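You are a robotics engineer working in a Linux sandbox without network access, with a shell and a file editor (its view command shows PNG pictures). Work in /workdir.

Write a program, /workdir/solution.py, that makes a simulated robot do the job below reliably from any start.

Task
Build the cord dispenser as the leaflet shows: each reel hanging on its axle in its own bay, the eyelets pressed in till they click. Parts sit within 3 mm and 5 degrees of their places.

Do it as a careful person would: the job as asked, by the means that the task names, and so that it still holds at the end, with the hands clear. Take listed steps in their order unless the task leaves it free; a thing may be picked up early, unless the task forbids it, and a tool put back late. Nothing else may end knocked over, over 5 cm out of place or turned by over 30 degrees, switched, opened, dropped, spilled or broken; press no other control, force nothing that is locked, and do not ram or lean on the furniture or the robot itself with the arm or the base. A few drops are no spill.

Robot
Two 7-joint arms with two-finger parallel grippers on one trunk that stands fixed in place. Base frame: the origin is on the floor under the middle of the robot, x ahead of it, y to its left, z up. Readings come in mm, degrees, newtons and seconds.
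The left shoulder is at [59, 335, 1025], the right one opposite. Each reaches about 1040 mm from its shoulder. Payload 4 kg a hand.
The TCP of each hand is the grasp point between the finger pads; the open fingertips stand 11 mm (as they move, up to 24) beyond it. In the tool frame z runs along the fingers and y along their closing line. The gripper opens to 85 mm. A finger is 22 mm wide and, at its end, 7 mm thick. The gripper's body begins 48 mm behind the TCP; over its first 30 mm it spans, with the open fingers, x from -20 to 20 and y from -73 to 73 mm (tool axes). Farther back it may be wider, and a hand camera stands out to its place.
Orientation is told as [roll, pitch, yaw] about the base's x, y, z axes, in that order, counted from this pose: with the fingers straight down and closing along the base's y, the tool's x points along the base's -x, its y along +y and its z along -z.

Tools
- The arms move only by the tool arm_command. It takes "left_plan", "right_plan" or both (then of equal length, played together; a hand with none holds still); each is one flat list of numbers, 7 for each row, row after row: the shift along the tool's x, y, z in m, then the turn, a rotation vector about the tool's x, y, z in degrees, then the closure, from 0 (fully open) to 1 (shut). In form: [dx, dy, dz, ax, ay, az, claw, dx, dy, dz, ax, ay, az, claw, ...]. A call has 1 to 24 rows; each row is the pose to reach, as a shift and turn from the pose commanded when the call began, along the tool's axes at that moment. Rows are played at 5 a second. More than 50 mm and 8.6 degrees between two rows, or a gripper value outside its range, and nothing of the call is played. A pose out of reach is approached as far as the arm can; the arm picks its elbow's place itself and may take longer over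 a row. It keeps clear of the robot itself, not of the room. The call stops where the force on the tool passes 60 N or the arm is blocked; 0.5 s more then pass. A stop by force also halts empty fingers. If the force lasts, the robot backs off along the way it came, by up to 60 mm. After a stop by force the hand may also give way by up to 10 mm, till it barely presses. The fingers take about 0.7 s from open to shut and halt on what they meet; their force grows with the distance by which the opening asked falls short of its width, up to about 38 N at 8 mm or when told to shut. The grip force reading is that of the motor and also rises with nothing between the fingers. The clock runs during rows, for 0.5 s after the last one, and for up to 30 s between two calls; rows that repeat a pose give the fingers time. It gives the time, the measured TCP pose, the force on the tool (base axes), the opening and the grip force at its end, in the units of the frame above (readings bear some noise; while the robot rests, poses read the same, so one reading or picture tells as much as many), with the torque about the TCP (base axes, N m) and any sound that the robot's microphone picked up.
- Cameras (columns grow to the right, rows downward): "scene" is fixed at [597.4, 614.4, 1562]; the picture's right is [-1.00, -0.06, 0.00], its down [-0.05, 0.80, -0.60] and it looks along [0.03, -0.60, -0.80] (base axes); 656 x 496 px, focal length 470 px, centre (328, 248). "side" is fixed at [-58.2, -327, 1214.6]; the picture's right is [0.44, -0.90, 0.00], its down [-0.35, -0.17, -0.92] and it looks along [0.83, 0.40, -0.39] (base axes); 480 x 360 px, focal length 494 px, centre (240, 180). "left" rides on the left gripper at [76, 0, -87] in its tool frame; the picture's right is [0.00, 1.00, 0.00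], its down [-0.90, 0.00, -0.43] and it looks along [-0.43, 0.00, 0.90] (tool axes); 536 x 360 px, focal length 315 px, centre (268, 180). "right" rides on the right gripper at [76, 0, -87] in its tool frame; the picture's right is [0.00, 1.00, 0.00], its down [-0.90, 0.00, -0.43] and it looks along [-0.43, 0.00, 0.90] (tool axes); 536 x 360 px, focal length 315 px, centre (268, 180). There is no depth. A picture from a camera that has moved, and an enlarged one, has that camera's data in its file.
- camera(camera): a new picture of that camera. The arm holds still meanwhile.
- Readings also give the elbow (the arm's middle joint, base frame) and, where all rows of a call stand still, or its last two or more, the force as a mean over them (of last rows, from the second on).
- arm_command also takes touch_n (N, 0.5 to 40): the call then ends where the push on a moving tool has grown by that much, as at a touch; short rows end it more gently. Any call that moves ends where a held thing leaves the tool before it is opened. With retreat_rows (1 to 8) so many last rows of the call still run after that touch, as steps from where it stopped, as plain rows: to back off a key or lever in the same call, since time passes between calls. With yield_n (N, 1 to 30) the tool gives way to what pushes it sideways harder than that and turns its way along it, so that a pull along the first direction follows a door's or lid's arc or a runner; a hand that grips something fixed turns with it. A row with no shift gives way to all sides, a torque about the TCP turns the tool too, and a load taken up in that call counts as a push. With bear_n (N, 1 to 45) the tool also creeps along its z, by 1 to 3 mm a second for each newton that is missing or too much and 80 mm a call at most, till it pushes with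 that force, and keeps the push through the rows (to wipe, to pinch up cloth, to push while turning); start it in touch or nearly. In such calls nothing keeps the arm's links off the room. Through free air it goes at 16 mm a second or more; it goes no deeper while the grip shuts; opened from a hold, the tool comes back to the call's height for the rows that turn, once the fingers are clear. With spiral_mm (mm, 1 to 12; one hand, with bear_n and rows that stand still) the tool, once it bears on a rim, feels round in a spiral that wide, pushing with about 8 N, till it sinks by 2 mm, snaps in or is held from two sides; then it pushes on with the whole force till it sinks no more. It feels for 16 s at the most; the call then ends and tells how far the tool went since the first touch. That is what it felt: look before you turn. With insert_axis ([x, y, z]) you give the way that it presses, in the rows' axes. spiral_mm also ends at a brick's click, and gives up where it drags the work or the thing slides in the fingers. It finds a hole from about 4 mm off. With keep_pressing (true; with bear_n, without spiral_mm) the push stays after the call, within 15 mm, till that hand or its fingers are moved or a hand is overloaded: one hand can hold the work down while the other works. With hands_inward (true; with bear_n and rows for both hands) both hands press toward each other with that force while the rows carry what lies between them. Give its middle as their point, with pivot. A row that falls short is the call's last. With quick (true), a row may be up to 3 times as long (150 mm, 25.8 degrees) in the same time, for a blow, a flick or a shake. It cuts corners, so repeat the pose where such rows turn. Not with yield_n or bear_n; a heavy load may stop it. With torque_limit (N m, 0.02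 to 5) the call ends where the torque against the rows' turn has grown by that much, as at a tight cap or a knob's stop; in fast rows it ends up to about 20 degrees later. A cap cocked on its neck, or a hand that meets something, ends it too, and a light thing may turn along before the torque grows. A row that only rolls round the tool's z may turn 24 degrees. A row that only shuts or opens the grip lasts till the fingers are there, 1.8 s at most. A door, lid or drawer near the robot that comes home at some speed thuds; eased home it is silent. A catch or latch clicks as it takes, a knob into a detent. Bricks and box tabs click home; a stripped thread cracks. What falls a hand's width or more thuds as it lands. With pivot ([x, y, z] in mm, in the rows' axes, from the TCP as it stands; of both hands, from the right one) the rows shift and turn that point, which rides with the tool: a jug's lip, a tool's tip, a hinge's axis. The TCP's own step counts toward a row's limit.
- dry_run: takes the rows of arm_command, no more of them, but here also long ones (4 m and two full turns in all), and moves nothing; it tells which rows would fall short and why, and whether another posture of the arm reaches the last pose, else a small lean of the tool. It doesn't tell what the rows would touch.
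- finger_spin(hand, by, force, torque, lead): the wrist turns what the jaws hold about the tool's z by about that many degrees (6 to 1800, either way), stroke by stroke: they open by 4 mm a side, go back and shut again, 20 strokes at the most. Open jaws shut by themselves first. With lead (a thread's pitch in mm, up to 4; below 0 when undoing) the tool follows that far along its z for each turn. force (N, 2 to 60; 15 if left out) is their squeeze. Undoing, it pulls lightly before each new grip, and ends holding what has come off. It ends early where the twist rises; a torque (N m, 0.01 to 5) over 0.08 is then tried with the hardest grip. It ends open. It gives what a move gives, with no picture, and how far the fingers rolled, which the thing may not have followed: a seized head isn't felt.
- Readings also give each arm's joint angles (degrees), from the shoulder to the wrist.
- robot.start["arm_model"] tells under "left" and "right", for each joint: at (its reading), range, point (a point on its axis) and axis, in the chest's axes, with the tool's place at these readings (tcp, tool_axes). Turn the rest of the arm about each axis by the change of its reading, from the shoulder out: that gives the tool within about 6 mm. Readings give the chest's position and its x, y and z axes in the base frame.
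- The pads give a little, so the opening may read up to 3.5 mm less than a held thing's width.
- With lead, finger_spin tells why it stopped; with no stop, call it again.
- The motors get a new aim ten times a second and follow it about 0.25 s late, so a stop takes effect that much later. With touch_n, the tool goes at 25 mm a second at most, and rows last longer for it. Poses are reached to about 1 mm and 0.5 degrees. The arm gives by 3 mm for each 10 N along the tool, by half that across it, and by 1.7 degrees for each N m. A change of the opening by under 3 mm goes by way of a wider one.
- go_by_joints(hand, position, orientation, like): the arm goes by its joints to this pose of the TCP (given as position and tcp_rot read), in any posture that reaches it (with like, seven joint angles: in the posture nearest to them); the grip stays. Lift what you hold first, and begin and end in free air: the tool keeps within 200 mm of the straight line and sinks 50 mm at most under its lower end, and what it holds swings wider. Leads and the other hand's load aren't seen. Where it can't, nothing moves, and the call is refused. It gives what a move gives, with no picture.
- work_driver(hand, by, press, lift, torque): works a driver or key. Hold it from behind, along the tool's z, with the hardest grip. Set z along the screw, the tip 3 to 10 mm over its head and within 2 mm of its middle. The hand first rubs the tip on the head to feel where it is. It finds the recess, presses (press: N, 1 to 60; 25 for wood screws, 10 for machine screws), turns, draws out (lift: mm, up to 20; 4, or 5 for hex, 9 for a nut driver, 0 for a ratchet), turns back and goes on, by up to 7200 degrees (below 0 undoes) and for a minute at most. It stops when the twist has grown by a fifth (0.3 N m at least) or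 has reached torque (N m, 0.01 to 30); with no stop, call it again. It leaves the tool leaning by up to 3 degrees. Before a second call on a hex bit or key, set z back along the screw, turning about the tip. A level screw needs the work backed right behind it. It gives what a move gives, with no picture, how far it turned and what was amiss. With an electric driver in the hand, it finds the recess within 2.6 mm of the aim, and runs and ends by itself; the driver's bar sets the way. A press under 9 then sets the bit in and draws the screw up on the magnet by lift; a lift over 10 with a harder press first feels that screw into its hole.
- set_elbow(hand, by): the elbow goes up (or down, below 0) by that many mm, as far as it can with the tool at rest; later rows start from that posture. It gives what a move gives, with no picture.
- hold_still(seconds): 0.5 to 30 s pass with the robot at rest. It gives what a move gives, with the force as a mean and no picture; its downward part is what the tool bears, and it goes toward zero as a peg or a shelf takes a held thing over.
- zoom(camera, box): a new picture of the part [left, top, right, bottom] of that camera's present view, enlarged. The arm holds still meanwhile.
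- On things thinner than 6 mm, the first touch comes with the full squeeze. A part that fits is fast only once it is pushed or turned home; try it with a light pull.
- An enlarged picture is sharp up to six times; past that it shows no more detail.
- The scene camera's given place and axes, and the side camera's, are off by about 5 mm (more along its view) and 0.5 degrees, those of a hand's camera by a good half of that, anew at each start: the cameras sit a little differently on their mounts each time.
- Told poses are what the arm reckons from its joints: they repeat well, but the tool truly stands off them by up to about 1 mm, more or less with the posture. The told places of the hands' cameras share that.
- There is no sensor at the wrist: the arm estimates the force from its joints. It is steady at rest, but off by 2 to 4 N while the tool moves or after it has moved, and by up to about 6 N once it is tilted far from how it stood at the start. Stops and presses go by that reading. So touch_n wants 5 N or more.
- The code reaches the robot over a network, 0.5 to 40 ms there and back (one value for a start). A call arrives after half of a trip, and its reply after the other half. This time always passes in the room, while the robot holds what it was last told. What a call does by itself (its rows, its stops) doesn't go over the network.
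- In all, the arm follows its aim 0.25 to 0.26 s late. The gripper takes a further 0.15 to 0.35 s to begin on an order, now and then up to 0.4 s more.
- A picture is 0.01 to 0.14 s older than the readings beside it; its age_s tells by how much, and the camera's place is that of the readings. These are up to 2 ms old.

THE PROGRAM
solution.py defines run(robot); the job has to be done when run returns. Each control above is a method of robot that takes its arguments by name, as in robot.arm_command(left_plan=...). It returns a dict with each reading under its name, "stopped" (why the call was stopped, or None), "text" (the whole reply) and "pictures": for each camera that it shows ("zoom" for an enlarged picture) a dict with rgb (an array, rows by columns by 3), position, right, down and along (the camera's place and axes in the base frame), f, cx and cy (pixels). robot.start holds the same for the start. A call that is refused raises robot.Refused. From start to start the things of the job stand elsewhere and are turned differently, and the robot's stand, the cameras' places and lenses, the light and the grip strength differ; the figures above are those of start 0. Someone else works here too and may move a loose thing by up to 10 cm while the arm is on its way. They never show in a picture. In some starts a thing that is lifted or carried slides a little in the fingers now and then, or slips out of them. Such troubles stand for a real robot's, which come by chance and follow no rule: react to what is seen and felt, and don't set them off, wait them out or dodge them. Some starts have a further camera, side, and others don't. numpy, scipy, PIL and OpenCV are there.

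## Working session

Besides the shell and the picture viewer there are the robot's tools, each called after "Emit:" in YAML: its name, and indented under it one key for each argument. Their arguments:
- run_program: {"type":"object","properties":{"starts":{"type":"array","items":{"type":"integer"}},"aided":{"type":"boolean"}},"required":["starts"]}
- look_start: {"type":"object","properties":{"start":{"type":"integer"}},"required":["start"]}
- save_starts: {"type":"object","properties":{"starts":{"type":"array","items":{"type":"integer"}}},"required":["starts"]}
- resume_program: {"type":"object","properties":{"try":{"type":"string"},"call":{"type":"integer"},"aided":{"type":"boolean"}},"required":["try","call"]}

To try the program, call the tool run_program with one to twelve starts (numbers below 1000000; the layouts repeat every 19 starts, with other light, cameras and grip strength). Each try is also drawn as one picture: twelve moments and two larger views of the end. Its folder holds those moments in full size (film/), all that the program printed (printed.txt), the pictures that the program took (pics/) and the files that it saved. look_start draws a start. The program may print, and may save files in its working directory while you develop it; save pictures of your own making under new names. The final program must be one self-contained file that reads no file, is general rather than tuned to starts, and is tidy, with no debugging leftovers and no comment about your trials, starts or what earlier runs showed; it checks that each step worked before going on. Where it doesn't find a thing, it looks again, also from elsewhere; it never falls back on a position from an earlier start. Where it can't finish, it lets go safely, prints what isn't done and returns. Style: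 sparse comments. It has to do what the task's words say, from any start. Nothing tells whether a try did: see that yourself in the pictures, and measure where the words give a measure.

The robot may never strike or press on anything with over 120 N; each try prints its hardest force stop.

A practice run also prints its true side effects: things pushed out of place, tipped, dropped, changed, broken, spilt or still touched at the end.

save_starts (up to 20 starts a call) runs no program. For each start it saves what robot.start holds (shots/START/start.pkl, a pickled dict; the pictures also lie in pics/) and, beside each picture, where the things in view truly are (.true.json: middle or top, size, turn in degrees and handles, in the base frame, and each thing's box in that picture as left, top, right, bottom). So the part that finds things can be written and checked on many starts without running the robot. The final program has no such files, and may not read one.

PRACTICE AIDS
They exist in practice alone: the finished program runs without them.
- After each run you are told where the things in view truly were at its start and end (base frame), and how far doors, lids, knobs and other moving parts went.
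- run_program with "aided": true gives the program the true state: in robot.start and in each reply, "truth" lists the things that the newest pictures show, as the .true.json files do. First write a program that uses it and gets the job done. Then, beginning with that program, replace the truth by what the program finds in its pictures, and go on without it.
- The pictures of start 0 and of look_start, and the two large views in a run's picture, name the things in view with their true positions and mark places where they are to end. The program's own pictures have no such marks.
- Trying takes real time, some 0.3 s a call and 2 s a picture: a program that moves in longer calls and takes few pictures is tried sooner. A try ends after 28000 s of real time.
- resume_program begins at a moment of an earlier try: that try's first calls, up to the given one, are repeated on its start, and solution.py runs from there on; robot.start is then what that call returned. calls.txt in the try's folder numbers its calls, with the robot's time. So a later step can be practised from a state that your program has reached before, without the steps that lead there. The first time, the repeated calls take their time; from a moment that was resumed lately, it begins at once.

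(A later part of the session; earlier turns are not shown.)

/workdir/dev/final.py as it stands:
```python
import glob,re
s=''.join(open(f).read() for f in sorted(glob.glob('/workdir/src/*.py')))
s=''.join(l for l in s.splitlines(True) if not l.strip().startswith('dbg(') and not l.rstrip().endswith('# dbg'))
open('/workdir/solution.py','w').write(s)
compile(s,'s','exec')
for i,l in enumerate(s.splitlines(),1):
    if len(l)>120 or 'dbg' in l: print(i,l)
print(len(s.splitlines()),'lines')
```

```bash
cd /workdir && python3 dev/final.py && python3 dev/unused.py 2>&1 | tail; wc solution.py; grep -c SETBACK runs/022_*/dbg.txt; grep -h SETBACK runs/022_*/dbg.txt | cut -c1-200 | head -30
```

```text
1813 lines
unused ['run']
undefined set()
 1813 10519 87401 solution.py
runs/022_start217/dbg.txt:2
runs/022_start227/dbg.txt:0
runs/022_start228/dbg.txt:2
runs/022_start229/dbg.txt:2
runs/022_start230/dbg.txt:3
runs/022_start231/dbg.txt:0
runs/022_start232/dbg.txt:0
runs/022_start233/dbg.txt:0
runs/022_start234/dbg.txt:0
runs/022_start235/dbg.txt:0
runs/022_start236/dbg.txt:0
runs/022_start237/dbg.txt:0
[256] SETBACK something has slipped out of the right hand
[256] SETBACK the axle has slipped out of the fingers
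[174] SETBACK something has slipped out of the left hand
[174] SETBACK the eyelet has slipped out of the fingers
[52] SETBACK something has slipped out of the left hand
[52] SETBACK the cheek has slipped out of the fingers
[320] SETBACK the yellow reel is not where it was
[382] SETBACK the yellow reel cannot be reached by the fingers
[409] SETBACK the yellow reel cannot be reached by the fingers
```

```bash
cd /workdir && grep -n '#\|"""' solution.py | cut -c1-190; grep -n 'print(\|open(\|import ' solution.py
```

```text
1:"""Builds the cord dispenser: cheeks, tie rail, guide rail, eyelets, then the red, yellow and blue reel.
4:"""
24:# ---------------------------------------------------------------- poses
55:    """Turn about the vertical, told by the pose's y axis."""
71:# ---------------------------------------------------------------- the parts' shapes
74:    """Edges to match in pictures, and convex solids that hide edges and block the hand."""
131:        """Points on and between the corners of the solids."""
138:        """Points, tangents and trust of the edges that can be seen from eye."""
171:# In each part's own frame x runs from the dispenser's front to its back, y to its left and z up.
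256:    """The piece of a rack that lies under one part, in that part's frame; each box has a twin opposite."""
264:    """How far the fingertips stand beyond the TCP at an opening."""
305:# ---------------------------------------------------------------- matching shapes to pictures
308:    """A picture, its camera's pose, and the (shape, pose) pairs that stand before the lens."""
332:        """Offsets and strengths of the six strongest colour steps across each edge point."""
352:    """The edges of a shape at a pose, paired with the colour steps near them in one view."""
376:        """For each point, the way in mm to its likeliest step and how well that step agrees."""
388:        """How well each of many small moves of the pose would agree with the steps."""
401:    """How well edges agree, from 0 to 1: overall, and those of the direction that agrees least."""
408:    """Moves a pose till the shape's edges lie on the pictures'. Returns it with a score from 0 to 1.
411:    """
436:# ---------------------------------------------------------------- finding parts anywhere in a picture
441:# Middle and spread of log(red / green), log(green / blue) and log(green), counted from the table's grey.
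456:    """Whether two poses have the same side up and the same height."""
461:    """A sort of part.
465:    """
485:        """Turns about the vertical that between them cover all the looks of a rest."""
491:        """Points that show the part's colour."""
502:        """The most upright of the poses that look the same, set exactly on a rest if it nearly has one."""
545:    """The tint of the table in a wide view."""
555:    """For each pixel, how much it looks like the colour, from 0 to 1."""
570:    """For eight directions, how surely an edge across that direction lies near each pixel."""
591:    """1 within easy reach of a shoulder; less farther off, where the leaflet's drawings may pass for parts."""
596:    """Rough poses at which the part's colour and edges both show, best first."""
641:    """Spreads across and along an axis, and of turns off it and about it, told in a pose's own axes."""
647:    """Fits a part's edges; the score also counts its colour."""
656:    """Tells an axle from other pale strips: it is shaded across its width, and that ends where it should."""
666:    """How far along a reel's axis an axle stands off its middle; 0 if none is seen to stick out."""
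677:    """Whether there is wood to be seen beside an axle."""
683:    """Whether the brass label is on the face that this pose of the base takes for the front."""
696:    """How far the points stay from the other things, up to within."""
706:    """Whether a part can stay at a pose: as it lies by itself, or against another thing."""
712:    """The best guesses at a part that suit the other things, if any are given."""
719:    """How wholly a view shows a part, from 0 to 1."""
726:    """(score, pose) of what looks like the part in all the views that show its place, best first."""
741:# ---------------------------------------------------------------- an arm and its camera
750:    """A step did not work out and may be tried again."""
754:    """The arm does not get there from its present posture."""
758:    """The tool's lean from the vertical, as a rotation vector in the base frame."""
800:        """The wrist's distance from the shoulder, its bend and its roll, with the elbow up and out."""
810:        """0 for an easy pose, growing towards the arm's limits; infinite beyond them."""
817:        """How unhandy it is to work at a pose, coming from above."""
824:        """Plays poses as rows. Returns why the arm stopped early, or None."""
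838:        """Poses on the straight line to goal; the wrist rolls the way round that its joint allows."""
862:        """Goes to goal by the joints, ending in the usual posture."""
869:        """Moves slowly to goal, or till the hand meets that force."""
873:        """Aims deeper than the hand can go, at a slant that makes the yielding arm press straight down."""
879:        """Takes the arm's present lag behind its aim into account for the next move."""
883:        """Moves to a goal nearby as exactly as the arm can."""
899:        """A picture of the hand's camera, enlarged to the given points if any."""
911:        """Finds how the camera sits on its mount from where it sees the open finger pads."""
923:        """The easiest pose whose camera looks steeply at spot, from other sides than the eyes to avoid."""
938:# ---------------------------------------------------------------- how each part is handled
940:# A grasp's pose is the tool's, in the part's frame. One that is not exact only serves to move a part on the table.
942:# spare: extra opening on the way in; twins: turns that leave the part the same;
943:# entry: the height above its seat at which it meets its neighbours; engaged: the height below which it is in.
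949:    """A grasp with the fingertips depth past point; lean turns about the closing line, tilt about the part's y."""
971:    """A tilted hand holds a rail across its diagonal, and so reaches farther."""
1020:# The leaflet's steps: a sort of part and its seats in the frame of the dispenser's base.
1031:# ---------------------------------------------------------------- what is known of the things on the table
1046:        """The longest way that any corner has to that pose."""
1105:        """How far the points stay from the table and the things on it."""
1113:        """(cost, pose) of the twin of a part's pose at which the grasp is easiest."""
1124:        """The roomiest spot near a part, and the roomiest near the middle of the table."""
1133:        """The costs and poses of the places where a part can be set down to be grasped anew."""
1150:# ---------------------------------------------------------------- the job
1164:    # ------------------------------------------------------------ moving about
1167:        """The pose raised till the hand passes over everything on the table."""
1171:        """Where a joint's end bars the straight way, gets to above goal by the joints, high over the table."""
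1198:        """Takes the held part to over goal, no higher than the things on the way require."""
1209:        # What stands far back is first drawn forward, away from the leaflet.
1233:    # ------------------------------------------------------------ finding things
1236:        """A view of a spot on the table, from another side than the views to avoid."""
1272:        """Finds the base anywhere on the table, beginning with the last two of the views."""
1286:                # Most edges fit one bay off as well; all the views and the colour decide.
1295:        """Yields poses at which a part may lie, looking first where one was last seen."""
1309:        """Looks for the missing parts of a sort, and returns the loose ones."""
1321:        """Looks at what may be a part from several sides. True if it is one; it is then added to the bench."""
1337:            # The plain underside fits either side; only the bosses tell them apart.
1347:    # ------------------------------------------------------------ measuring
1350:        """Finds the base exactly, close to where it was. False if it is not there."""
1363:        """Finds a loose part exactly, close to where it was. Returns how far off that was."""
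1381:        """Finds how the held part sits in the fingers. Returns how far it has shifted."""
1401:    # ------------------------------------------------------------ planning
1404:        """The easiest way to take a part from start to each of the targets."""
1422:        """Picks up the handiest part for the most awkward of the targets, and returns that target."""
1436:        """Sets a part down where it is easier to take on to a target. False if that gains nothing."""
1456:    # ------------------------------------------------------------ picking up and setting down
1459:        """Brings the open hand just short of its grasp and finds the part exactly."""
1478:        """Centres the reel between the fingers, then the axle, whose length proves that it is there."""
1514:        """Sets the shut fingertips lightly on something."""
1521:        """Draws a part to where it can be grasped, with the shut fingertips bearing on its top."""
1553:        """Sets the held part down at pose, or else wherever that is easiest."""
1572:    # ------------------------------------------------------------ mounting
1575:        """Brings the held part just above where it engages. end is its seat's pose in the base's frame."""
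1591:        """Lowers the held part into its seat; where it sits on a rim, it tries a little to each side."""
1608:        """Presses harder step by step, up to force or till more clicks are heard than so far."""
1616:        """Presses on the top of a part with the shut fingertips."""
1628:        """Looks whether a part is in its seat; if in doubt, from further sides too."""
1665:        """Pushes the held axle through a reel where it lies. A reel that gives way shows that the axle missed."""
1707:        """Looks whether an axle sticks out of a reel; if so, pushes it in with the side of the shut fingers."""
1732:        """Takes a step towards a reel that lies ready with its axle in it. True if it does already."""
1749:        """Does what a part needs before it is fetched. True if it is to be fetched now."""
1760:        """Mounts one part of a sort, or takes a step towards that."""
1777:        """Mounts one part of a sort, trying again after setbacks."""
1791:        """Sets down what is still held, if need be straight below, and takes the hand out of the way."""
5:import contextlib
6:import functools
7:import itertools
8:import re
9:from collections import Counter, namedtuple
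10:from operator import itemgetter
12:import cv2
13:import numpy as np
14:from scipy import ndimage
15:from scipy.spatial import ConvexHull, KDTree
16:from scipy.spatial.transform import Rotation
1800:        return print("The hand could not be taken clear.")
1811:        print(f"Giving up: {setback}. Not mounted:",
```

Emit:
run_program:
  starts: [300,301,302,303,304,305,306,307,308,309,310,311]
  aided: false

```text
start 300: the program ran to its end; ended at 657 s after 448 calls; force stops 0; side effects: none; picture: runs/023_start300/film.png
truly, at the start (base frame, mm): dispenser base middle [733.0, 43.0, 750.0], turned -89.0 degrees; side cheek middle [612.0, 214.0, 775.0], turned -86.0 degrees; side cheek middle [569.0, 278.0, 775.0], turned -84.0 degrees; side cheek middle [798.0, 222.0, 775.0], turned -96.0 degrees; side cheek middle [769.0, 287.0, 775.0], turned -85.0 degrees; steel axle middle [593.0, -280.0, 761.0], turned -153.0 degrees; red reel middle [618.0, -144.0, 776.0], turned 180.0 degrees; steel axle middle [642.0, -255.0, 761.0], turned -153.0 degrees; yellow reel middle [703.0, -145.0, 776.0], turned 180.0 degrees; steel axle middle [691.0, -230.0, 761.0], turned -153.0 degrees; blue reel middle [533.0, -144.0, 776.0], turned 180.0 degrees; guide rail middle [551.0, 58.0, 759.0], turned -88.0 degrees; tie rail middle [605.0, 60.0, 757.0], turned -88.0 degrees; cord eyelet middle [654.0, 354.0, 755.0], turned -87.0 degrees; cord eyelet middle [704.0, 356.0, 755.0], turned -87.0 degrees; cord eyelet middle [754.0, 358.0, 755.0], turned -87.0 degrees
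truly, at the end (base frame, mm): dispenser base middle [733.0, 43.0, 750.0], turned -89.0 degrees; side cheek middle [736.0, -62.0, 783.0], turned -88.0 degrees; side cheek middle [734.0, 7.0, 783.0], turned -89.0 degrees; side cheek middle [732.0, 77.0, 783.0], turned -88.0 degrees; side cheek middle [730.0, 147.0, 783.0], turned -89.0 degrees; steel axle middle [735.0, -27.0, 804.0], turned -179.0 degrees; red reel middle [730.0, 112.0, 803.0], turned -178.0 degrees; steel axle middle [733.0, 43.0, 804.0], turned -178.0 degrees; yellow reel middle [734.0, 43.0, 803.0], turned 2.0 degrees; steel axle middle [731.0, 112.0, 804.0], turned -178.0 degrees; blue reel middle [735.0, -27.0, 803.0], turned -179.0 degrees; guide rail middle [688.0, 41.0, 785.0], turned -88.0 degrees; tie rail middle [779.0, 44.0, 783.0], turned -88.0 degrees; cord eyelet middle [686.0, 111.0, 793.0], turned -97.0 degrees; cord eyelet middle [690.0, -29.0, 793.0], turned -108.0 degrees; cord eyelet middle [688.0, 41.0, 793.0], turned -112.0 degrees

start 301: the program ran to its end; ended at 583 s after 421 calls; force stops 0; side effects: none; picture: runs/023_start301/film.png
truly, at the start (base frame, mm): dispenser base middle [732.0, 32.0, 750.0], turned -88.0 degrees; side cheek middle [593.0, 228.0, 775.0], turned -90.0 degrees; side cheek middle [610.0, 285.0, 775.0], turned -93.0 degrees; side cheek middle [727.0, 192.0, 775.0], turned -87.0 degrees; side cheek middle [825.0, 279.0, 775.0], turned -120.0 degrees; steel axle middle [628.0, -291.0, 761.0], turned 171.0 degrees; red reel middle [712.0, -165.0, 776.0], turned -173.0 degrees; steel axle middle [683.0, -300.0, 761.0], turned 171.0 degrees; yellow reel middle [796.0, -155.0, 776.0], turned -173.0 degrees; steel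 axle middle [737.0, -309.0, 761.0], turned 171.0 degrees; blue reel middle [628.0, -175.0, 776.0], turned -173.0 degrees; guide rail middle [568.0, 41.0, 759.0], turned -87.0 degrees; tie rail middle [622.0, 44.0, 757.0], turned -87.0 degrees; cord eyelet middle [586.0, 335.0, 755.0], turned -80.0 degrees; cord eyelet middle [635.0, 344.0, 755.0], turned -80.0 degrees; cord eyelet middle [685.0, 353.0, 755.0], turned -80.0 degrees
truly, at the end (base frame, mm): dispenser base middle [732.0, 32.0, 750.0], turned -88.0 degrees; side cheek middle [731.0, 66.0, 783.0], turned -88.0 degrees; side cheek middle [734.0, -4.0, 783.0], turned -88.0 degrees; side cheek middle [736.0, -73.0, 783.0], turned -87.0 degrees; side cheek middle [729.0, 136.0, 783.0], turned -88.0 degrees; steel axle middle [735.0, -40.0, 804.0], turned -178.0 degrees; red reel middle [729.0, 101.0, 803.0], turned -178.0 degrees; steel axle middle [733.0, 31.0, 804.0], turned -178.0 degrees; yellow reel middle [732.0, 31.0, 803.0], turned -178.0 degrees; steel axle middle [729.0, 101.0, 804.0], turned -178.0 degrees; blue reel middle [735.0, -39.0, 803.0], turned -178.0 degrees; guide rail middle [687.0, 29.0, 785.0], turned -88.0 degrees; tie rail middle [777.0, 33.0, 783.0], turned -88.0 degrees; cord eyelet middle [687.0, 29.0, 793.0], turned -76.0 degrees; cord eyelet middle [685.0, 99.0, 793.0], turned -97.0 degrees; cord eyelet middle [690.0, -41.0, 793.0], turned -108.0 degrees

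start 302: the program ran to its end; ended at 588 s after 420 calls; force stops 0; side effects: none; picture: runs/023_start302/film.png
truly, at the start (base frame, mm): dispenser base middle [735.0, 35.0, 750.0], turned -81.0 degrees; side cheek middle [583.0, 229.0, 775.0], turned -86.0 degrees; side cheek middle [598.0, 272.0, 775.0], turned -90.0 degrees; side cheek middle [758.0, 218.0, 775.0], turned -96.0 degrees; side cheek middle [746.0, 269.0, 775.0], turned -84.0 degrees; steel axle middle [575.0, -313.0, 761.0], turned -154.0 degrees; red reel middle [642.0, -179.0, 776.0], turned 179.0 degrees; steel axle middle [624.0, -289.0, 761.0], turned -154.0 degrees; yellow reel middle [727.0, -181.0, 776.0], turned 179.0 degrees; steel axle middle [674.0, -265.0, 761.0], turned -154.0 degrees; blue reel middle [557.0, -177.0, 776.0], turned 179.0 degrees; guide rail middle [525.0, -1.0, 759.0], turned -90.0 degrees; tie rail middle [579.0, -1.0, 757.0], turned -90.0 degrees; cord eyelet middle [721.0, 331.0, 755.0], turned -76.0 degrees; cord eyelet middle [769.0, 343.0, 755.0], turned -76.0 degrees; cord eyelet middle [817.0, 355.0, 755.0], turned -76.0 degrees
truly, at the end (base frame, mm): dispenser base middle [735.0, 35.0, 750.0], turned -81.0 degrees; side cheek middle [752.0, -69.0, 783.0], turned -81.0 degrees; side cheek middle [741.0, 1.0, 783.0], turned -81.0 degrees; side cheek middle [718.0, 139.0, 783.0], turned -81.0 degrees; side cheek middle [729.0, 70.0, 783.0], turned -81.0 degrees; steel axle middle [746.0, -34.0, 804.0], turned -170.0 degrees; red reel middle [724.0, 104.0, 803.0], turned 9.0 degrees; steel axle middle [735.0, 36.0, 804.0], turned -170.0 degrees; yellow reel middle [735.0, 36.0, 803.0], turned -170.0 degrees; blue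 reel middle [746.0, -33.0, 803.0], turned -170.0 degrees; guide rail middle [690.0, 28.0, 785.0], turned -81.0 degrees; tie rail middle [779.0, 42.0, 783.0], turned -81.0 degrees; cord eyelet middle [701.0, -41.0, 793.0], turned -122.0 degrees; cord eyelet middle [690.0, 28.0, 793.0], turned -108.0 degrees; cord eyelet middle [679.0, 97.0, 793.0], turned -107.0 degrees; axle rest middle [624.0, -289.0, 750.0], turned -64.0 degrees

start 303: the program ran to its end; ended at 566 s after 402 calls; force stops 0; side effects: none; picture: runs/023_start303/film.png
truly, at the start (base frame, mm): dispenser base middle [750.0, 25.0, 750.0], turned -102.0 degrees; side cheek middle [618.0, 210.0, 775.0], turned -87.0 degrees; side cheek middle [625.0, 262.0, 775.0], turned -93.0 degrees; side cheek middle [778.0, 217.0, 775.0], turned -88.0 degrees; side cheek middle [767.0, 264.0, 775.0], turned -85.0 degrees; steel axle middle [578.0, -302.0, 761.0], turned -175.0 degrees; red reel middle [686.0, -177.0, 776.0], turned -174.0 degrees; steel axle middle [632.0, -297.0, 761.0], turned -175.0 degrees; yellow reel middle [771.0, -168.0, 776.0], turned -174.0 degrees; steel axle middle [687.0, -293.0, 761.0], turned -175.0 degrees; blue reel middle [602.0, -186.0, 776.0], turned -174.0 degrees; guide rail middle [558.0, 22.0, 759.0], turned -92.0 degrees; tie rail middle [612.0, 20.0, 757.0], turned -92.0 degrees; cord eyelet middle [578.0, 333.0, 755.0], turned -82.0 degrees; cord eyelet middle [628.0, 340.0, 755.0], turned -82.0 degrees; cord eyelet middle [677.0, 347.0, 755.0], turned -82.0 degrees
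truly, at the end (base frame, mm): dispenser base middle [750.0, 25.0, 750.0], turned -102.0 degrees; side cheek middle [772.0, 127.0, 783.0], turned -102.0 degrees; side cheek middle [742.0, -10.0, 783.0], turned -102.0 degrees; side cheek middle [757.0, 59.0, 783.0], turned -102.0 degrees; side cheek middle [728.0, -78.0, 783.0], turned -102.0 degrees; steel axle middle [735.0, -44.0, 804.0], turned 168.0 degrees; red reel middle [765.0, 94.0, 803.0], turned -12.0 degrees; yellow reel middle [750.0, 25.0, 803.0], turned 168.0 degrees; steel axle middle [765.0, 93.0, 804.0], turned 168.0 degrees; blue reel middle [735.0, -44.0, 803.0], turned 168.0 degrees; guide rail middle [705.0, 34.0, 785.0], turned -102.0 degrees; tie rail middle [794.0, 15.0, 783.0], turned -102.0 degrees; cord eyelet middle [720.0, 103.0, 793.0], turned -76.0 degrees; cord eyelet middle [705.0, 34.0, 793.0], turned -99.0 degrees; cord eyelet middle [690.0, -34.0, 793.0], turned -93.0 degrees; eyelet block middle [628.0, 340.0, 747.0], turned -82.0 degrees

start 304: the program ran to its end; ended at 592 s after 420 calls; force stops 0; side effects: none; picture: runs/023_start304/film.png
truly, at the start (base frame, mm): dispenser base middle [717.0, 20.0, 750.0], turned -87.0 degrees; side cheek middle [617.0, 215.0, 775.0], turned -102.0 degrees; side cheek middle [611.0, 274.0, 775.0], turned -87.0 degrees; side cheek middle [861.0, 216.0, 775.0], turned -83.0 degrees; side cheek middle [864.0, 268.0, 775.0], turned -96.0 degrees; steel axle middle [623.0, -275.0, 761.0], turned -176.0 degrees; red reel middle [638.0, -178.0, 776.0], turned -177.0 degrees; steel axle middle [678.0, -271.0, 761.0], turned -176.0 degrees; yellow reel middle [722.0, -173.0, 776.0], turned -177.0 degrees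; steel axle middle [733.0, -267.0, 761.0], turned -176.0 degrees; blue reel middle [553.0, -183.0, 776.0], turned -177.0 degrees; guide rail middle [528.0, 57.0, 759.0], turned -94.0 degrees; tie rail middle [582.0, 53.0, 757.0], turned -94.0 degrees; cord eyelet middle [649.0, 411.0, 755.0], turned -115.0 degrees; cord eyelet middle [695.0, 391.0, 755.0], turned -115.0 degrees; cord eyelet middle [740.0, 370.0, 755.0], turned -115.0 degrees
truly, at the end (base frame, mm): dispenser base middle [717.0, 20.0, 750.0], turned -87.0 degrees; side cheek middle [715.0, 55.0, 783.0], turned -87.0 degrees; side cheek middle [718.0, -15.0, 783.0], turned -87.0 degrees; side cheek middle [722.0, -85.0, 783.0], turned -87.0 degrees; side cheek middle [711.0, 125.0, 783.0], turned -87.0 degrees; steel axle middle [721.0, -50.0, 804.0], turned -177.0 degrees; red reel middle [712.0, 90.0, 803.0], turned -177.0 degrees; yellow reel middle [717.0, 20.0, 803.0], turned -178.0 degrees; blue reel middle [721.0, -50.0, 803.0], turned 3.0 degrees; guide rail middle [671.0, 18.0, 785.0], turned -87.0 degrees; tie rail middle [761.0, 23.0, 783.0], turned -87.0 degrees; cord eyelet middle [667.0, 88.0, 793.0], turned -139.0 degrees; cord eyelet middle [674.0, -52.0, 793.0], turned -140.0 degrees; cord eyelet middle [671.0, 18.0, 793.0], turned -146.0 degrees; eyelet block middle [695.0, 391.0, 747.0], turned -115.0 degrees; axle rest middle [678.0, -271.0, 750.0], turned -86.0 degrees

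start 305: the program ran to its end; ended at 606 s after 436 calls; force stops 0; side effects: none; picture: runs/023_start305/film.png
truly, at the start (base frame, mm): dispenser base middle [757.0, 37.0, 750.0], turned -98.0 degrees; side cheek middle [598.0, 184.0, 775.0], turned -70.0 degrees; side cheek middle [578.0, 269.0, 775.0], turned -91.0 degrees; side cheek middle [737.0, 216.0, 775.0], turned -98.0 degrees; side cheek middle [770.0, 281.0, 775.0], turned -96.0 degrees; steel axle middle [677.0, -274.0, 761.0], turned 169.0 degrees; red reel middle [680.0, -179.0, 776.0], turned -177.0 degrees; steel axle middle [731.0, -285.0, 761.0], turned 169.0 degrees; yellow reel middle [765.0, -174.0, 776.0], turned -177.0 degrees; steel axle middle [785.0, -296.0, 761.0], turned 169.0 degrees; blue reel middle [595.0, -184.0, 776.0], turned -177.0 degrees; guide rail middle [545.0, 21.0, 759.0], turned -98.0 degrees; tie rail middle [599.0, 13.0, 757.0], turned -98.0 degrees; cord eyelet middle [665.0, 377.0, 755.0], turned -79.0 degrees; cord eyelet middle [714.0, 386.0, 755.0], turned -79.0 degrees; cord eyelet middle [764.0, 395.0, 755.0], turned -79.0 degrees
truly, at the end (base frame, mm): dispenser base middle [757.0, 37.0, 750.0], turned -98.0 degrees; side cheek middle [742.0, -67.0, 783.0], turned -98.0 degrees; side cheek middle [752.0, 2.0, 783.0], turned -98.0 degrees; side cheek middle [762.0, 71.0, 783.0], turned -98.0 degrees; side cheek middle [772.0, 141.0, 783.0], turned -98.0 degrees; steel axle middle [756.0, 37.0, 804.0], turned -8.0 degrees; red reel middle [767.0, 106.0, 803.0], turned 173.0 degrees; steel axle middle [767.0, 106.0, 804.0], turned 172.0 degrees; yellow reel middle [756.0, 37.0, 803.0], turned 172.0 degrees; steel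 axle middle [746.0, -32.0, 804.0], turned 172.0 degrees; blue reel middle [746.0, -32.0, 803.0], turned 172.0 degrees; guide rail middle [712.0, 43.0, 785.0], turned -98.0 degrees; tie rail middle [802.0, 31.0, 783.0], turned -98.0 degrees; cord eyelet middle [712.0, 43.0, 793.0], turned -114.0 degrees; cord eyelet middle [702.0, -27.0, 793.0], turned -120.0 degrees; cord eyelet middle [721.0, 112.0, 793.0], turned -138.0 degrees

start 306: the program ran to its end; ended at 568 s after 410 calls; force stops 0; side effects: none; picture: runs/023_start306/film.png
truly, at the start (base frame, mm): dispenser base middle [764.0, 43.0, 750.0], turned -94.0 degrees; side cheek middle [587.0, 190.0, 775.0], turned -89.0 degrees; side cheek middle [579.0, 257.0, 775.0], turned -88.0 degrees; side cheek middle [722.0, 218.0, 775.0], turned -83.0 degrees; side cheek middle [767.0, 276.0, 775.0], turned -95.0 degrees; steel axle middle [609.0, -301.0, 761.0], turned -166.0 degrees; red reel middle [721.0, -160.0, 776.0], turned -172.0 degrees; steel axle middle [663.0, -288.0, 761.0], turned -166.0 degrees; yellow reel middle [805.0, -148.0, 776.0], turned -172.0 degrees; steel axle middle [716.0, -275.0, 761.0], turned -166.0 degrees; blue reel middle [637.0, -172.0, 776.0], turned -172.0 degrees; guide rail middle [564.0, 38.0, 759.0], turned -99.0 degrees; tie rail middle [617.0, 29.0, 757.0], turned -99.0 degrees; cord eyelet middle [602.0, 377.0, 755.0], turned -111.0 degrees; cord eyelet middle [648.0, 359.0, 755.0], turned -111.0 degrees; cord eyelet middle [695.0, 341.0, 755.0], turned -111.0 degrees
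truly, at the end (base frame, mm): dispenser base middle [765.0, 43.0, 750.0], turned -93.0 degrees; side cheek middle [758.0, -62.0, 783.0], turned -93.0 degrees; side cheek middle [767.0, 78.0, 783.0], turned -93.0 degrees; side cheek middle [762.0, 8.0, 783.0], turned -93.0 degrees; side cheek middle [771.0, 148.0, 783.0], turned -93.0 degrees; steel axle middle [760.0, -27.0, 804.0], turned 176.0 degrees; red reel middle [768.0, 113.0, 803.0], turned 177.0 degrees; steel axle middle [765.0, 43.0, 804.0], turned 177.0 degrees; yellow reel middle [765.0, 43.0, 803.0], turned 177.0 degrees; steel axle middle [768.0, 113.0, 804.0], turned 177.0 degrees; blue reel middle [759.0, -27.0, 803.0], turned 177.0 degrees; guide rail middle [719.0, 45.0, 785.0], turned -93.0 degrees; tie rail middle [809.0, 40.0, 783.0], turned -93.0 degrees; cord eyelet middle [715.0, -25.0, 793.0], turned -117.0 degrees; cord eyelet middle [719.0, 45.0, 793.0], turned -120.0 degrees; cord eyelet middle [723.0, 115.0, 793.0], turned -132.0 degrees

start 307: the program ran to its end; ended at 618 s after 425 calls; force stops 0; side effects: none; picture: runs/023_start307/film.png
truly, at the start (base frame, mm): dispenser base middle [730.0, 45.0, 750.0], turned -94.0 degrees; side cheek middle [599.0, 229.0, 775.0], turned -92.0 degrees; side cheek middle [583.0, 288.0, 775.0], turned -94.0 degrees; side cheek middle [758.0, 216.0, 775.0], turned -79.0 degrees; side cheek middle [820.0, 288.0, 775.0], turned -84.0 degrees; steel axle middle [632.0, -304.0, 761.0], turned -169.0 degrees; red reel middle [625.0, -174.0, 776.0], turned -173.0 degrees; steel axle middle [686.0, -294.0, 761.0], turned -169.0 degrees; yellow reel middle [710.0, -163.0, 776.0], turned -173.0 degrees; steel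 axle middle [740.0, -283.0, 761.0], turned -169.0 degrees; blue reel middle [541.0, -184.0, 776.0], turned -173.0 degrees; guide rail middle [532.0, 53.0, 759.0], turned -83.0 degrees; tie rail middle [586.0, 60.0, 757.0], turned -83.0 degrees; cord eyelet middle [670.0, 399.0, 755.0], turned -124.0 degrees; cord eyelet middle [712.0, 371.0, 755.0], turned -124.0 degrees; cord eyelet middle [753.0, 343.0, 755.0], turned -124.0 degrees
truly, at the end (base frame, mm): dispenser base middle [730.0, 45.0, 750.0], turned -94.0 degrees; side cheek middle [733.0, 80.0, 783.0], turned -94.0 degrees; side cheek middle [727.0, 10.0, 783.0], turned -94.0 degrees; side cheek middle [722.0, -60.0, 783.0], turned -94.0 degrees; side cheek middle [738.0, 150.0, 783.0], turned -94.0 degrees; steel axle middle [724.0, -24.0, 804.0], turned -4.0 degrees; red reel middle [735.0, 115.0, 803.0], turned 176.0 degrees; steel axle middle [729.0, 44.0, 804.0], turned 176.0 degrees; yellow reel middle [729.0, 44.0, 803.0], turned 176.0 degrees; steel axle middle [735.0, 115.0, 804.0], turned 176.0 degrees; blue reel middle [724.0, -25.0, 803.0], turned 176.0 degrees; guide rail middle [685.0, 48.0, 785.0], turned -94.0 degrees; tie rail middle [775.0, 42.0, 783.0], turned -94.0 degrees; cord eyelet middle [690.0, 118.0, 793.0], turned -135.0 degrees; cord eyelet middle [685.0, 48.0, 793.0], turned -155.0 degrees; cord eyelet middle [680.0, -22.0, 793.0], turned -168.0 degrees

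start 308: the program ran to its end; ended at 601 s after 427 calls; force stops 0; side effects: none; picture: runs/023_start308/film.png
truly, at the start (base frame, mm): dispenser base middle [732.0, 47.0, 750.0], turned -89.0 degrees; side cheek middle [577.0, 190.0, 775.0], turned -103.0 degrees; side cheek middle [583.0, 270.0, 775.0], turned -82.0 degrees; side cheek middle [732.0, 229.0, 775.0], turned -96.0 degrees; side cheek middle [741.0, 278.0, 775.0], turned -94.0 degrees; steel axle middle [585.0, -255.0, 761.0], turned 178.0 degrees; red reel middle [701.0, -169.0, 776.0], turned 177.0 degrees; steel axle middle [640.0, -257.0, 761.0], turned 178.0 degrees; yellow reel middle [786.0, -173.0, 776.0], turned 177.0 degrees; steel axle middle [695.0, -259.0, 761.0], turned 178.0 degrees; blue reel middle [616.0, -165.0, 776.0], turned 177.0 degrees; guide rail middle [558.0, 24.0, 759.0], turned -100.0 degrees; tie rail middle [611.0, 15.0, 757.0], turned -100.0 degrees; cord eyelet middle [586.0, 358.0, 755.0], turned -73.0 degrees; cord eyelet middle [633.0, 372.0, 755.0], turned -73.0 degrees; cord eyelet middle [681.0, 387.0, 755.0], turned -73.0 degrees
truly, at the end (base frame, mm): dispenser base middle [732.0, 47.0, 750.0], turned -89.0 degrees; side cheek middle [732.0, -57.0, 783.0], turned -89.0 degrees; side cheek middle [732.0, 13.0, 783.0], turned -89.0 degrees; side cheek middle [731.0, 83.0, 783.0], turned -89.0 degrees; side cheek middle [731.0, 153.0, 783.0], turned -89.0 degrees; steel axle middle [733.0, -21.0, 804.0], turned -180.0 degrees; red reel middle [731.0, 117.0, 803.0], turned 1.0 degrees; steel axle middle [732.0, 49.0, 804.0], turned -180.0 degrees; yellow reel middle [732.0, 48.0, 803.0], turned -180.0 degrees; steel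 axle middle [730.0, 118.0, 804.0], turned -179.0 degrees; blue reel middle [733.0, -22.0, 803.0], turned -179.0 degrees; guide rail middle [686.0, 47.0, 785.0], turned -89.0 degrees; tie rail middle [777.0, 48.0, 783.0], turned -89.0 degrees; cord eyelet middle [685.0, 117.0, 793.0], turned -77.0 degrees; cord eyelet middle [686.0, 47.0, 793.0], turned -81.0 degrees; cord eyelet middle [687.0, -23.0, 793.0], turned -98.0 degrees

start 309: the program ran to its end; ended at 596 s after 417 calls; force stops 0; side effects: none; picture: runs/023_start309/film.png
truly, at the start (base frame, mm): dispenser base middle [741.0, 30.0, 750.0], turned -104.0 degrees; side cheek middle [618.0, 218.0, 775.0], turned -76.0 degrees; side cheek middle [576.0, 277.0, 775.0], turned -88.0 degrees; side cheek middle [748.0, 208.0, 775.0], turned -82.0 degrees; side cheek middle [718.0, 281.0, 775.0], turned -79.0 degrees; steel axle middle [560.0, -288.0, 761.0], turned 177.0 degrees; red reel middle [669.0, -178.0, 776.0], turned 173.0 degrees; steel axle middle [615.0, -291.0, 761.0], turned 177.0 degrees; yellow reel middle [753.0, -189.0, 776.0], turned 173.0 degrees; steel axle middle [669.0, -294.0, 761.0], turned 177.0 degrees; blue reel middle [584.0, -167.0, 776.0], turned 173.0 degrees; guide rail middle [557.0, 51.0, 759.0], turned -90.0 degrees; tie rail middle [611.0, 51.0, 757.0], turned -90.0 degrees; cord eyelet middle [582.0, 381.0, 755.0], turned -98.0 degrees; cord eyelet middle [632.0, 374.0, 755.0], turned -98.0 degrees; cord eyelet middle [681.0, 367.0, 755.0], turned -98.0 degrees
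truly, at the end (base frame, mm): dispenser base middle [741.0, 30.0, 750.0], turned -104.0 degrees; side cheek middle [750.0, 64.0, 783.0], turned -104.0 degrees; side cheek middle [733.0, -4.0, 783.0], turned -104.0 degrees; side cheek middle [716.0, -72.0, 783.0], turned -104.0 degrees; side cheek middle [767.0, 132.0, 783.0], turned -104.0 degrees; steel axle middle [724.0, -38.0, 804.0], turned 166.0 degrees; red reel middle [758.0, 98.0, 803.0], turned -15.0 degrees; steel axle middle [741.0, 30.0, 804.0], turned 166.0 degrees; yellow reel middle [741.0, 30.0, 803.0], turned 165.0 degrees; steel axle middle [758.0, 98.0, 804.0], turned -14.0 degrees; blue reel middle [724.0, -38.0, 803.0], turned -14.0 degrees; guide rail middle [698.0, 41.0, 785.0], turned -104.0 degrees; tie rail middle [785.0, 19.0, 783.0], turned -104.0 degrees; cord eyelet middle [698.0, 41.0, 793.0], turned -106.0 degrees; cord eyelet middle [715.0, 109.0, 793.0], turned -111.0 degrees; eyelet block middle [631.0, 374.0, 747.0], turned -99.0 degrees

start 310: the program ran to its end; ended at 593 s after 427 calls; force stops 0; side effects: none; picture: runs/023_start310/film.png
truly, at the start (base frame, mm): dispenser base middle [730.0, 27.0, 750.0], turned -92.0 degrees; side cheek middle [576.0, 170.0, 775.0], turned -102.0 degrees; side cheek middle [608.0, 268.0, 775.0], turned -100.0 degrees; side cheek middle [744.0, 202.0, 775.0], turned -81.0 degrees; side cheek middle [800.0, 264.0, 775.0], turned -71.0 degrees; steel axle middle [592.0, -265.0, 761.0], turned 153.0 degrees; red reel middle [721.0, -180.0, 776.0], turned 177.0 degrees; steel axle middle [641.0, -290.0, 761.0], turned 153.0 degrees; yellow reel middle [806.0, -185.0, 776.0], turned 177.0 degrees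; steel axle middle [690.0, -315.0, 761.0], turned 153.0 degrees; blue reel middle [636.0, -175.0, 776.0], turned 177.0 degrees; guide rail middle [526.0, -6.0, 759.0], turned -91.0 degrees; tie rail middle [580.0, -7.0, 757.0], turned -91.0 degrees; cord eyelet middle [636.0, 354.0, 755.0], turned -60.0 degrees; cord eyelet middle [679.0, 379.0, 755.0], turned -60.0 degrees; cord eyelet middle [722.0, 404.0, 755.0], turned -60.0 degrees
truly, at the end (base frame, mm): dispenser base middle [730.0, 27.0, 750.0], turned -92.0 degrees; side cheek middle [731.0, 62.0, 783.0], turned -91.0 degrees; side cheek middle [733.0, 131.0, 783.0], turned -91.0 degrees; side cheek middle [729.0, -8.0, 783.0], turned -91.0 degrees; side cheek middle [727.0, -78.0, 783.0], turned -91.0 degrees; steel axle middle [729.0, -43.0, 804.0], turned 178.0 degrees; red reel middle [732.0, 97.0, 803.0], turned 178.0 degrees; yellow reel middle [730.0, 27.0, 803.0], turned 178.0 degrees; steel axle middle [732.0, 98.0, 804.0], turned 178.0 degrees; blue reel middle [728.0, -43.0, 803.0], turned 178.0 degrees; guide rail middle [685.0, 27.0, 785.0], turned -91.0 degrees; tie rail middle [775.0, 26.0, 783.0], turned -92.0 degrees; cord eyelet middle [685.0, 27.0, 793.0], turned -71.0 degrees; cord eyelet middle [687.0, 97.0, 793.0], turned -86.0 degrees; cord eyelet middle [683.0, -43.0, 793.0], turned -92.0 degrees; eyelet block middle [679.0, 379.0, 747.0], turned -60.0 degrees

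start 311: the program ran to its end; ended at 628 s after 445 calls; force stops 0; side effects: none; picture: runs/023_start311/film.png
truly, at the start (base frame, mm): dispenser base middle [723.0, 44.0, 750.0], turned -94.0 degrees; side cheek middle [564.0, 200.0, 775.0], turned -100.0 degrees; side cheek middle [623.0, 266.0, 775.0], turned -93.0 degrees; side cheek middle [838.0, 209.0, 775.0], turned -89.0 degrees; side cheek middle [793.0, 272.0, 775.0], turned -84.0 degrees; steel axle middle [642.0, -284.0, 761.0], turned 168.0 degrees; red reel middle [670.0, -171.0, 776.0], turned 179.0 degrees; steel axle middle [696.0, -295.0, 761.0], turned 168.0 degrees; yellow reel middle [755.0, -172.0, 776.0], turned 179.0 degrees; steel axle middle [749.0, -307.0, 761.0], turned 168.0 degrees; blue reel middle [585.0, -169.0, 776.0], turned 179.0 degrees; guide rail middle [556.0, 14.0, 759.0], turned -88.0 degrees; tie rail middle [610.0, 15.0, 757.0], turned -88.0 degrees; cord eyelet middle [618.0, 326.0, 755.0], turned -81.0 degrees; cord eyelet middle [667.0, 334.0, 755.0], turned -81.0 degrees; cord eyelet middle [717.0, 342.0, 755.0], turned -81.0 degrees
truly, at the end (base frame, mm): dispenser base middle [723.0, 44.0, 750.0], turned -94.0 degrees; side cheek middle [725.0, 79.0, 783.0], turned -94.0 degrees; side cheek middle [716.0, -60.0, 783.0], turned -94.0 degrees; side cheek middle [730.0, 149.0, 783.0], turned -94.0 degrees; side cheek middle [721.0, 9.0, 783.0], turned -94.0 degrees; steel axle middle [718.0, -26.0, 804.0], turned -4.0 degrees; red reel middle [728.0, 114.0, 803.0], turned 176.0 degrees; yellow reel middle [723.0, 44.0, 803.0], turned 176.0 degrees; steel axle middle [728.0, 114.0, 804.0], turned 176.0 degrees; blue reel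 middle [718.0, -25.0, 803.0], turned 176.0 degrees; guide rail middle [678.0, 47.0, 785.0], turned -94.0 degrees; tie rail middle [767.0, 42.0, 783.0], turned -94.0 degrees; cord eyelet middle [673.0, -23.0, 793.0], turned -101.0 degrees; cord eyelet middle [678.0, 47.0, 793.0], turned -102.0 degrees; cord eyelet middle [683.0, 117.0, 793.0], turned -99.0 degrees; eyelet block middle [667.0, 334.0, 747.0], turned -81.0 degrees
```

```bash
cd /workdir && ls runs/023_start309 runs/023_start309/film; head -c 900 runs/023_start309/calls.txt; echo; for d in runs/023_*; do echo $d $(cat $d/printed.txt | head -c 300) clicks=$(grep -ci click $d/calls.txt) thud=$(grep -ci thud $d/calls.txt) left=$(grep -ci 'leaves\|left the\|slip' $d/calls.txt); done
```

```text
runs/023_start309:
calls.txt
film
film.png
pics
printed.txt
solution.py

runs/023_start309/film:
00_0s.png
01_52s.png
02_84s.png
03_107s.png
04_139s.png
05_175s.png
06_209s.png
07_261s.png
08_323s.png
09_403s.png
10_497s.png
11_596s.png
1 0.1 s zoom
2 0.1 s zoom
3 0.7 s zoom
4 0.7 s zoom
5 3.4 s arm_command
6 5.4 s arm_command
7 5.4 s camera
8 7.4 s arm_command
9 7.4 s camera
10 9.7 s arm_command
11 9.7 s camera
12 11.5 s arm_command
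13 11.5 s camera
14 14.8 s arm_command
15 17.1 s arm_command
16 17.1 s camera
17 19.0 s arm_command
18 19.0 s camera
19 51.5 s arm_command
20 54.4 s arm_command
21 54.5 s camera
22 56.5 s arm_command
23 56.5 s camera
24 56.5 s zoom
25 61.1 s arm_command
26 61.1 s camera
27 61.1 s zoom
28 64.5 s arm_command
29 64.5 s camera
30 64.5 s zoom
31 73.1 s arm_command
32 76.1 s arm_command
33 76.8 s arm_command
34 78.7 s arm_command
35 78.7 s zoom
36 81.5 s arm_command
37 83.0 s arm_command
38 84.2 s arm_command
39 86.2 s arm_command
40 88.7 s arm_command
41 88.7 s camera
42 91.0 s arm_command
43 91.0 s camera
44 92.5 s arm_command
45 92.5 s camera
46 93.6 s arm_command
47 96.1 s arm_command
48 98.0
runs/023_start300 clicks=0 thud=0 left=0
runs/023_start301 clicks=0 thud=0 left=0
runs/023_start302 clicks=0 thud=0 left=0
runs/023_start303 clicks=0 thud=0 left=0
runs/023_start304 clicks=0 thud=0 left=0
runs/023_start305 clicks=0 thud=0 left=0
runs/023_start306 clicks=0 thud=0 left=0
runs/023_start307 clicks=0 thud=0 left=0
runs/023_start308 clicks=0 thud=0 left=0
runs/023_start309 clicks=0 thud=0 left=0
runs/023_start310 clicks=0 thud=0 left=0
runs/023_start311 clicks=0 thud=0 left=0
```

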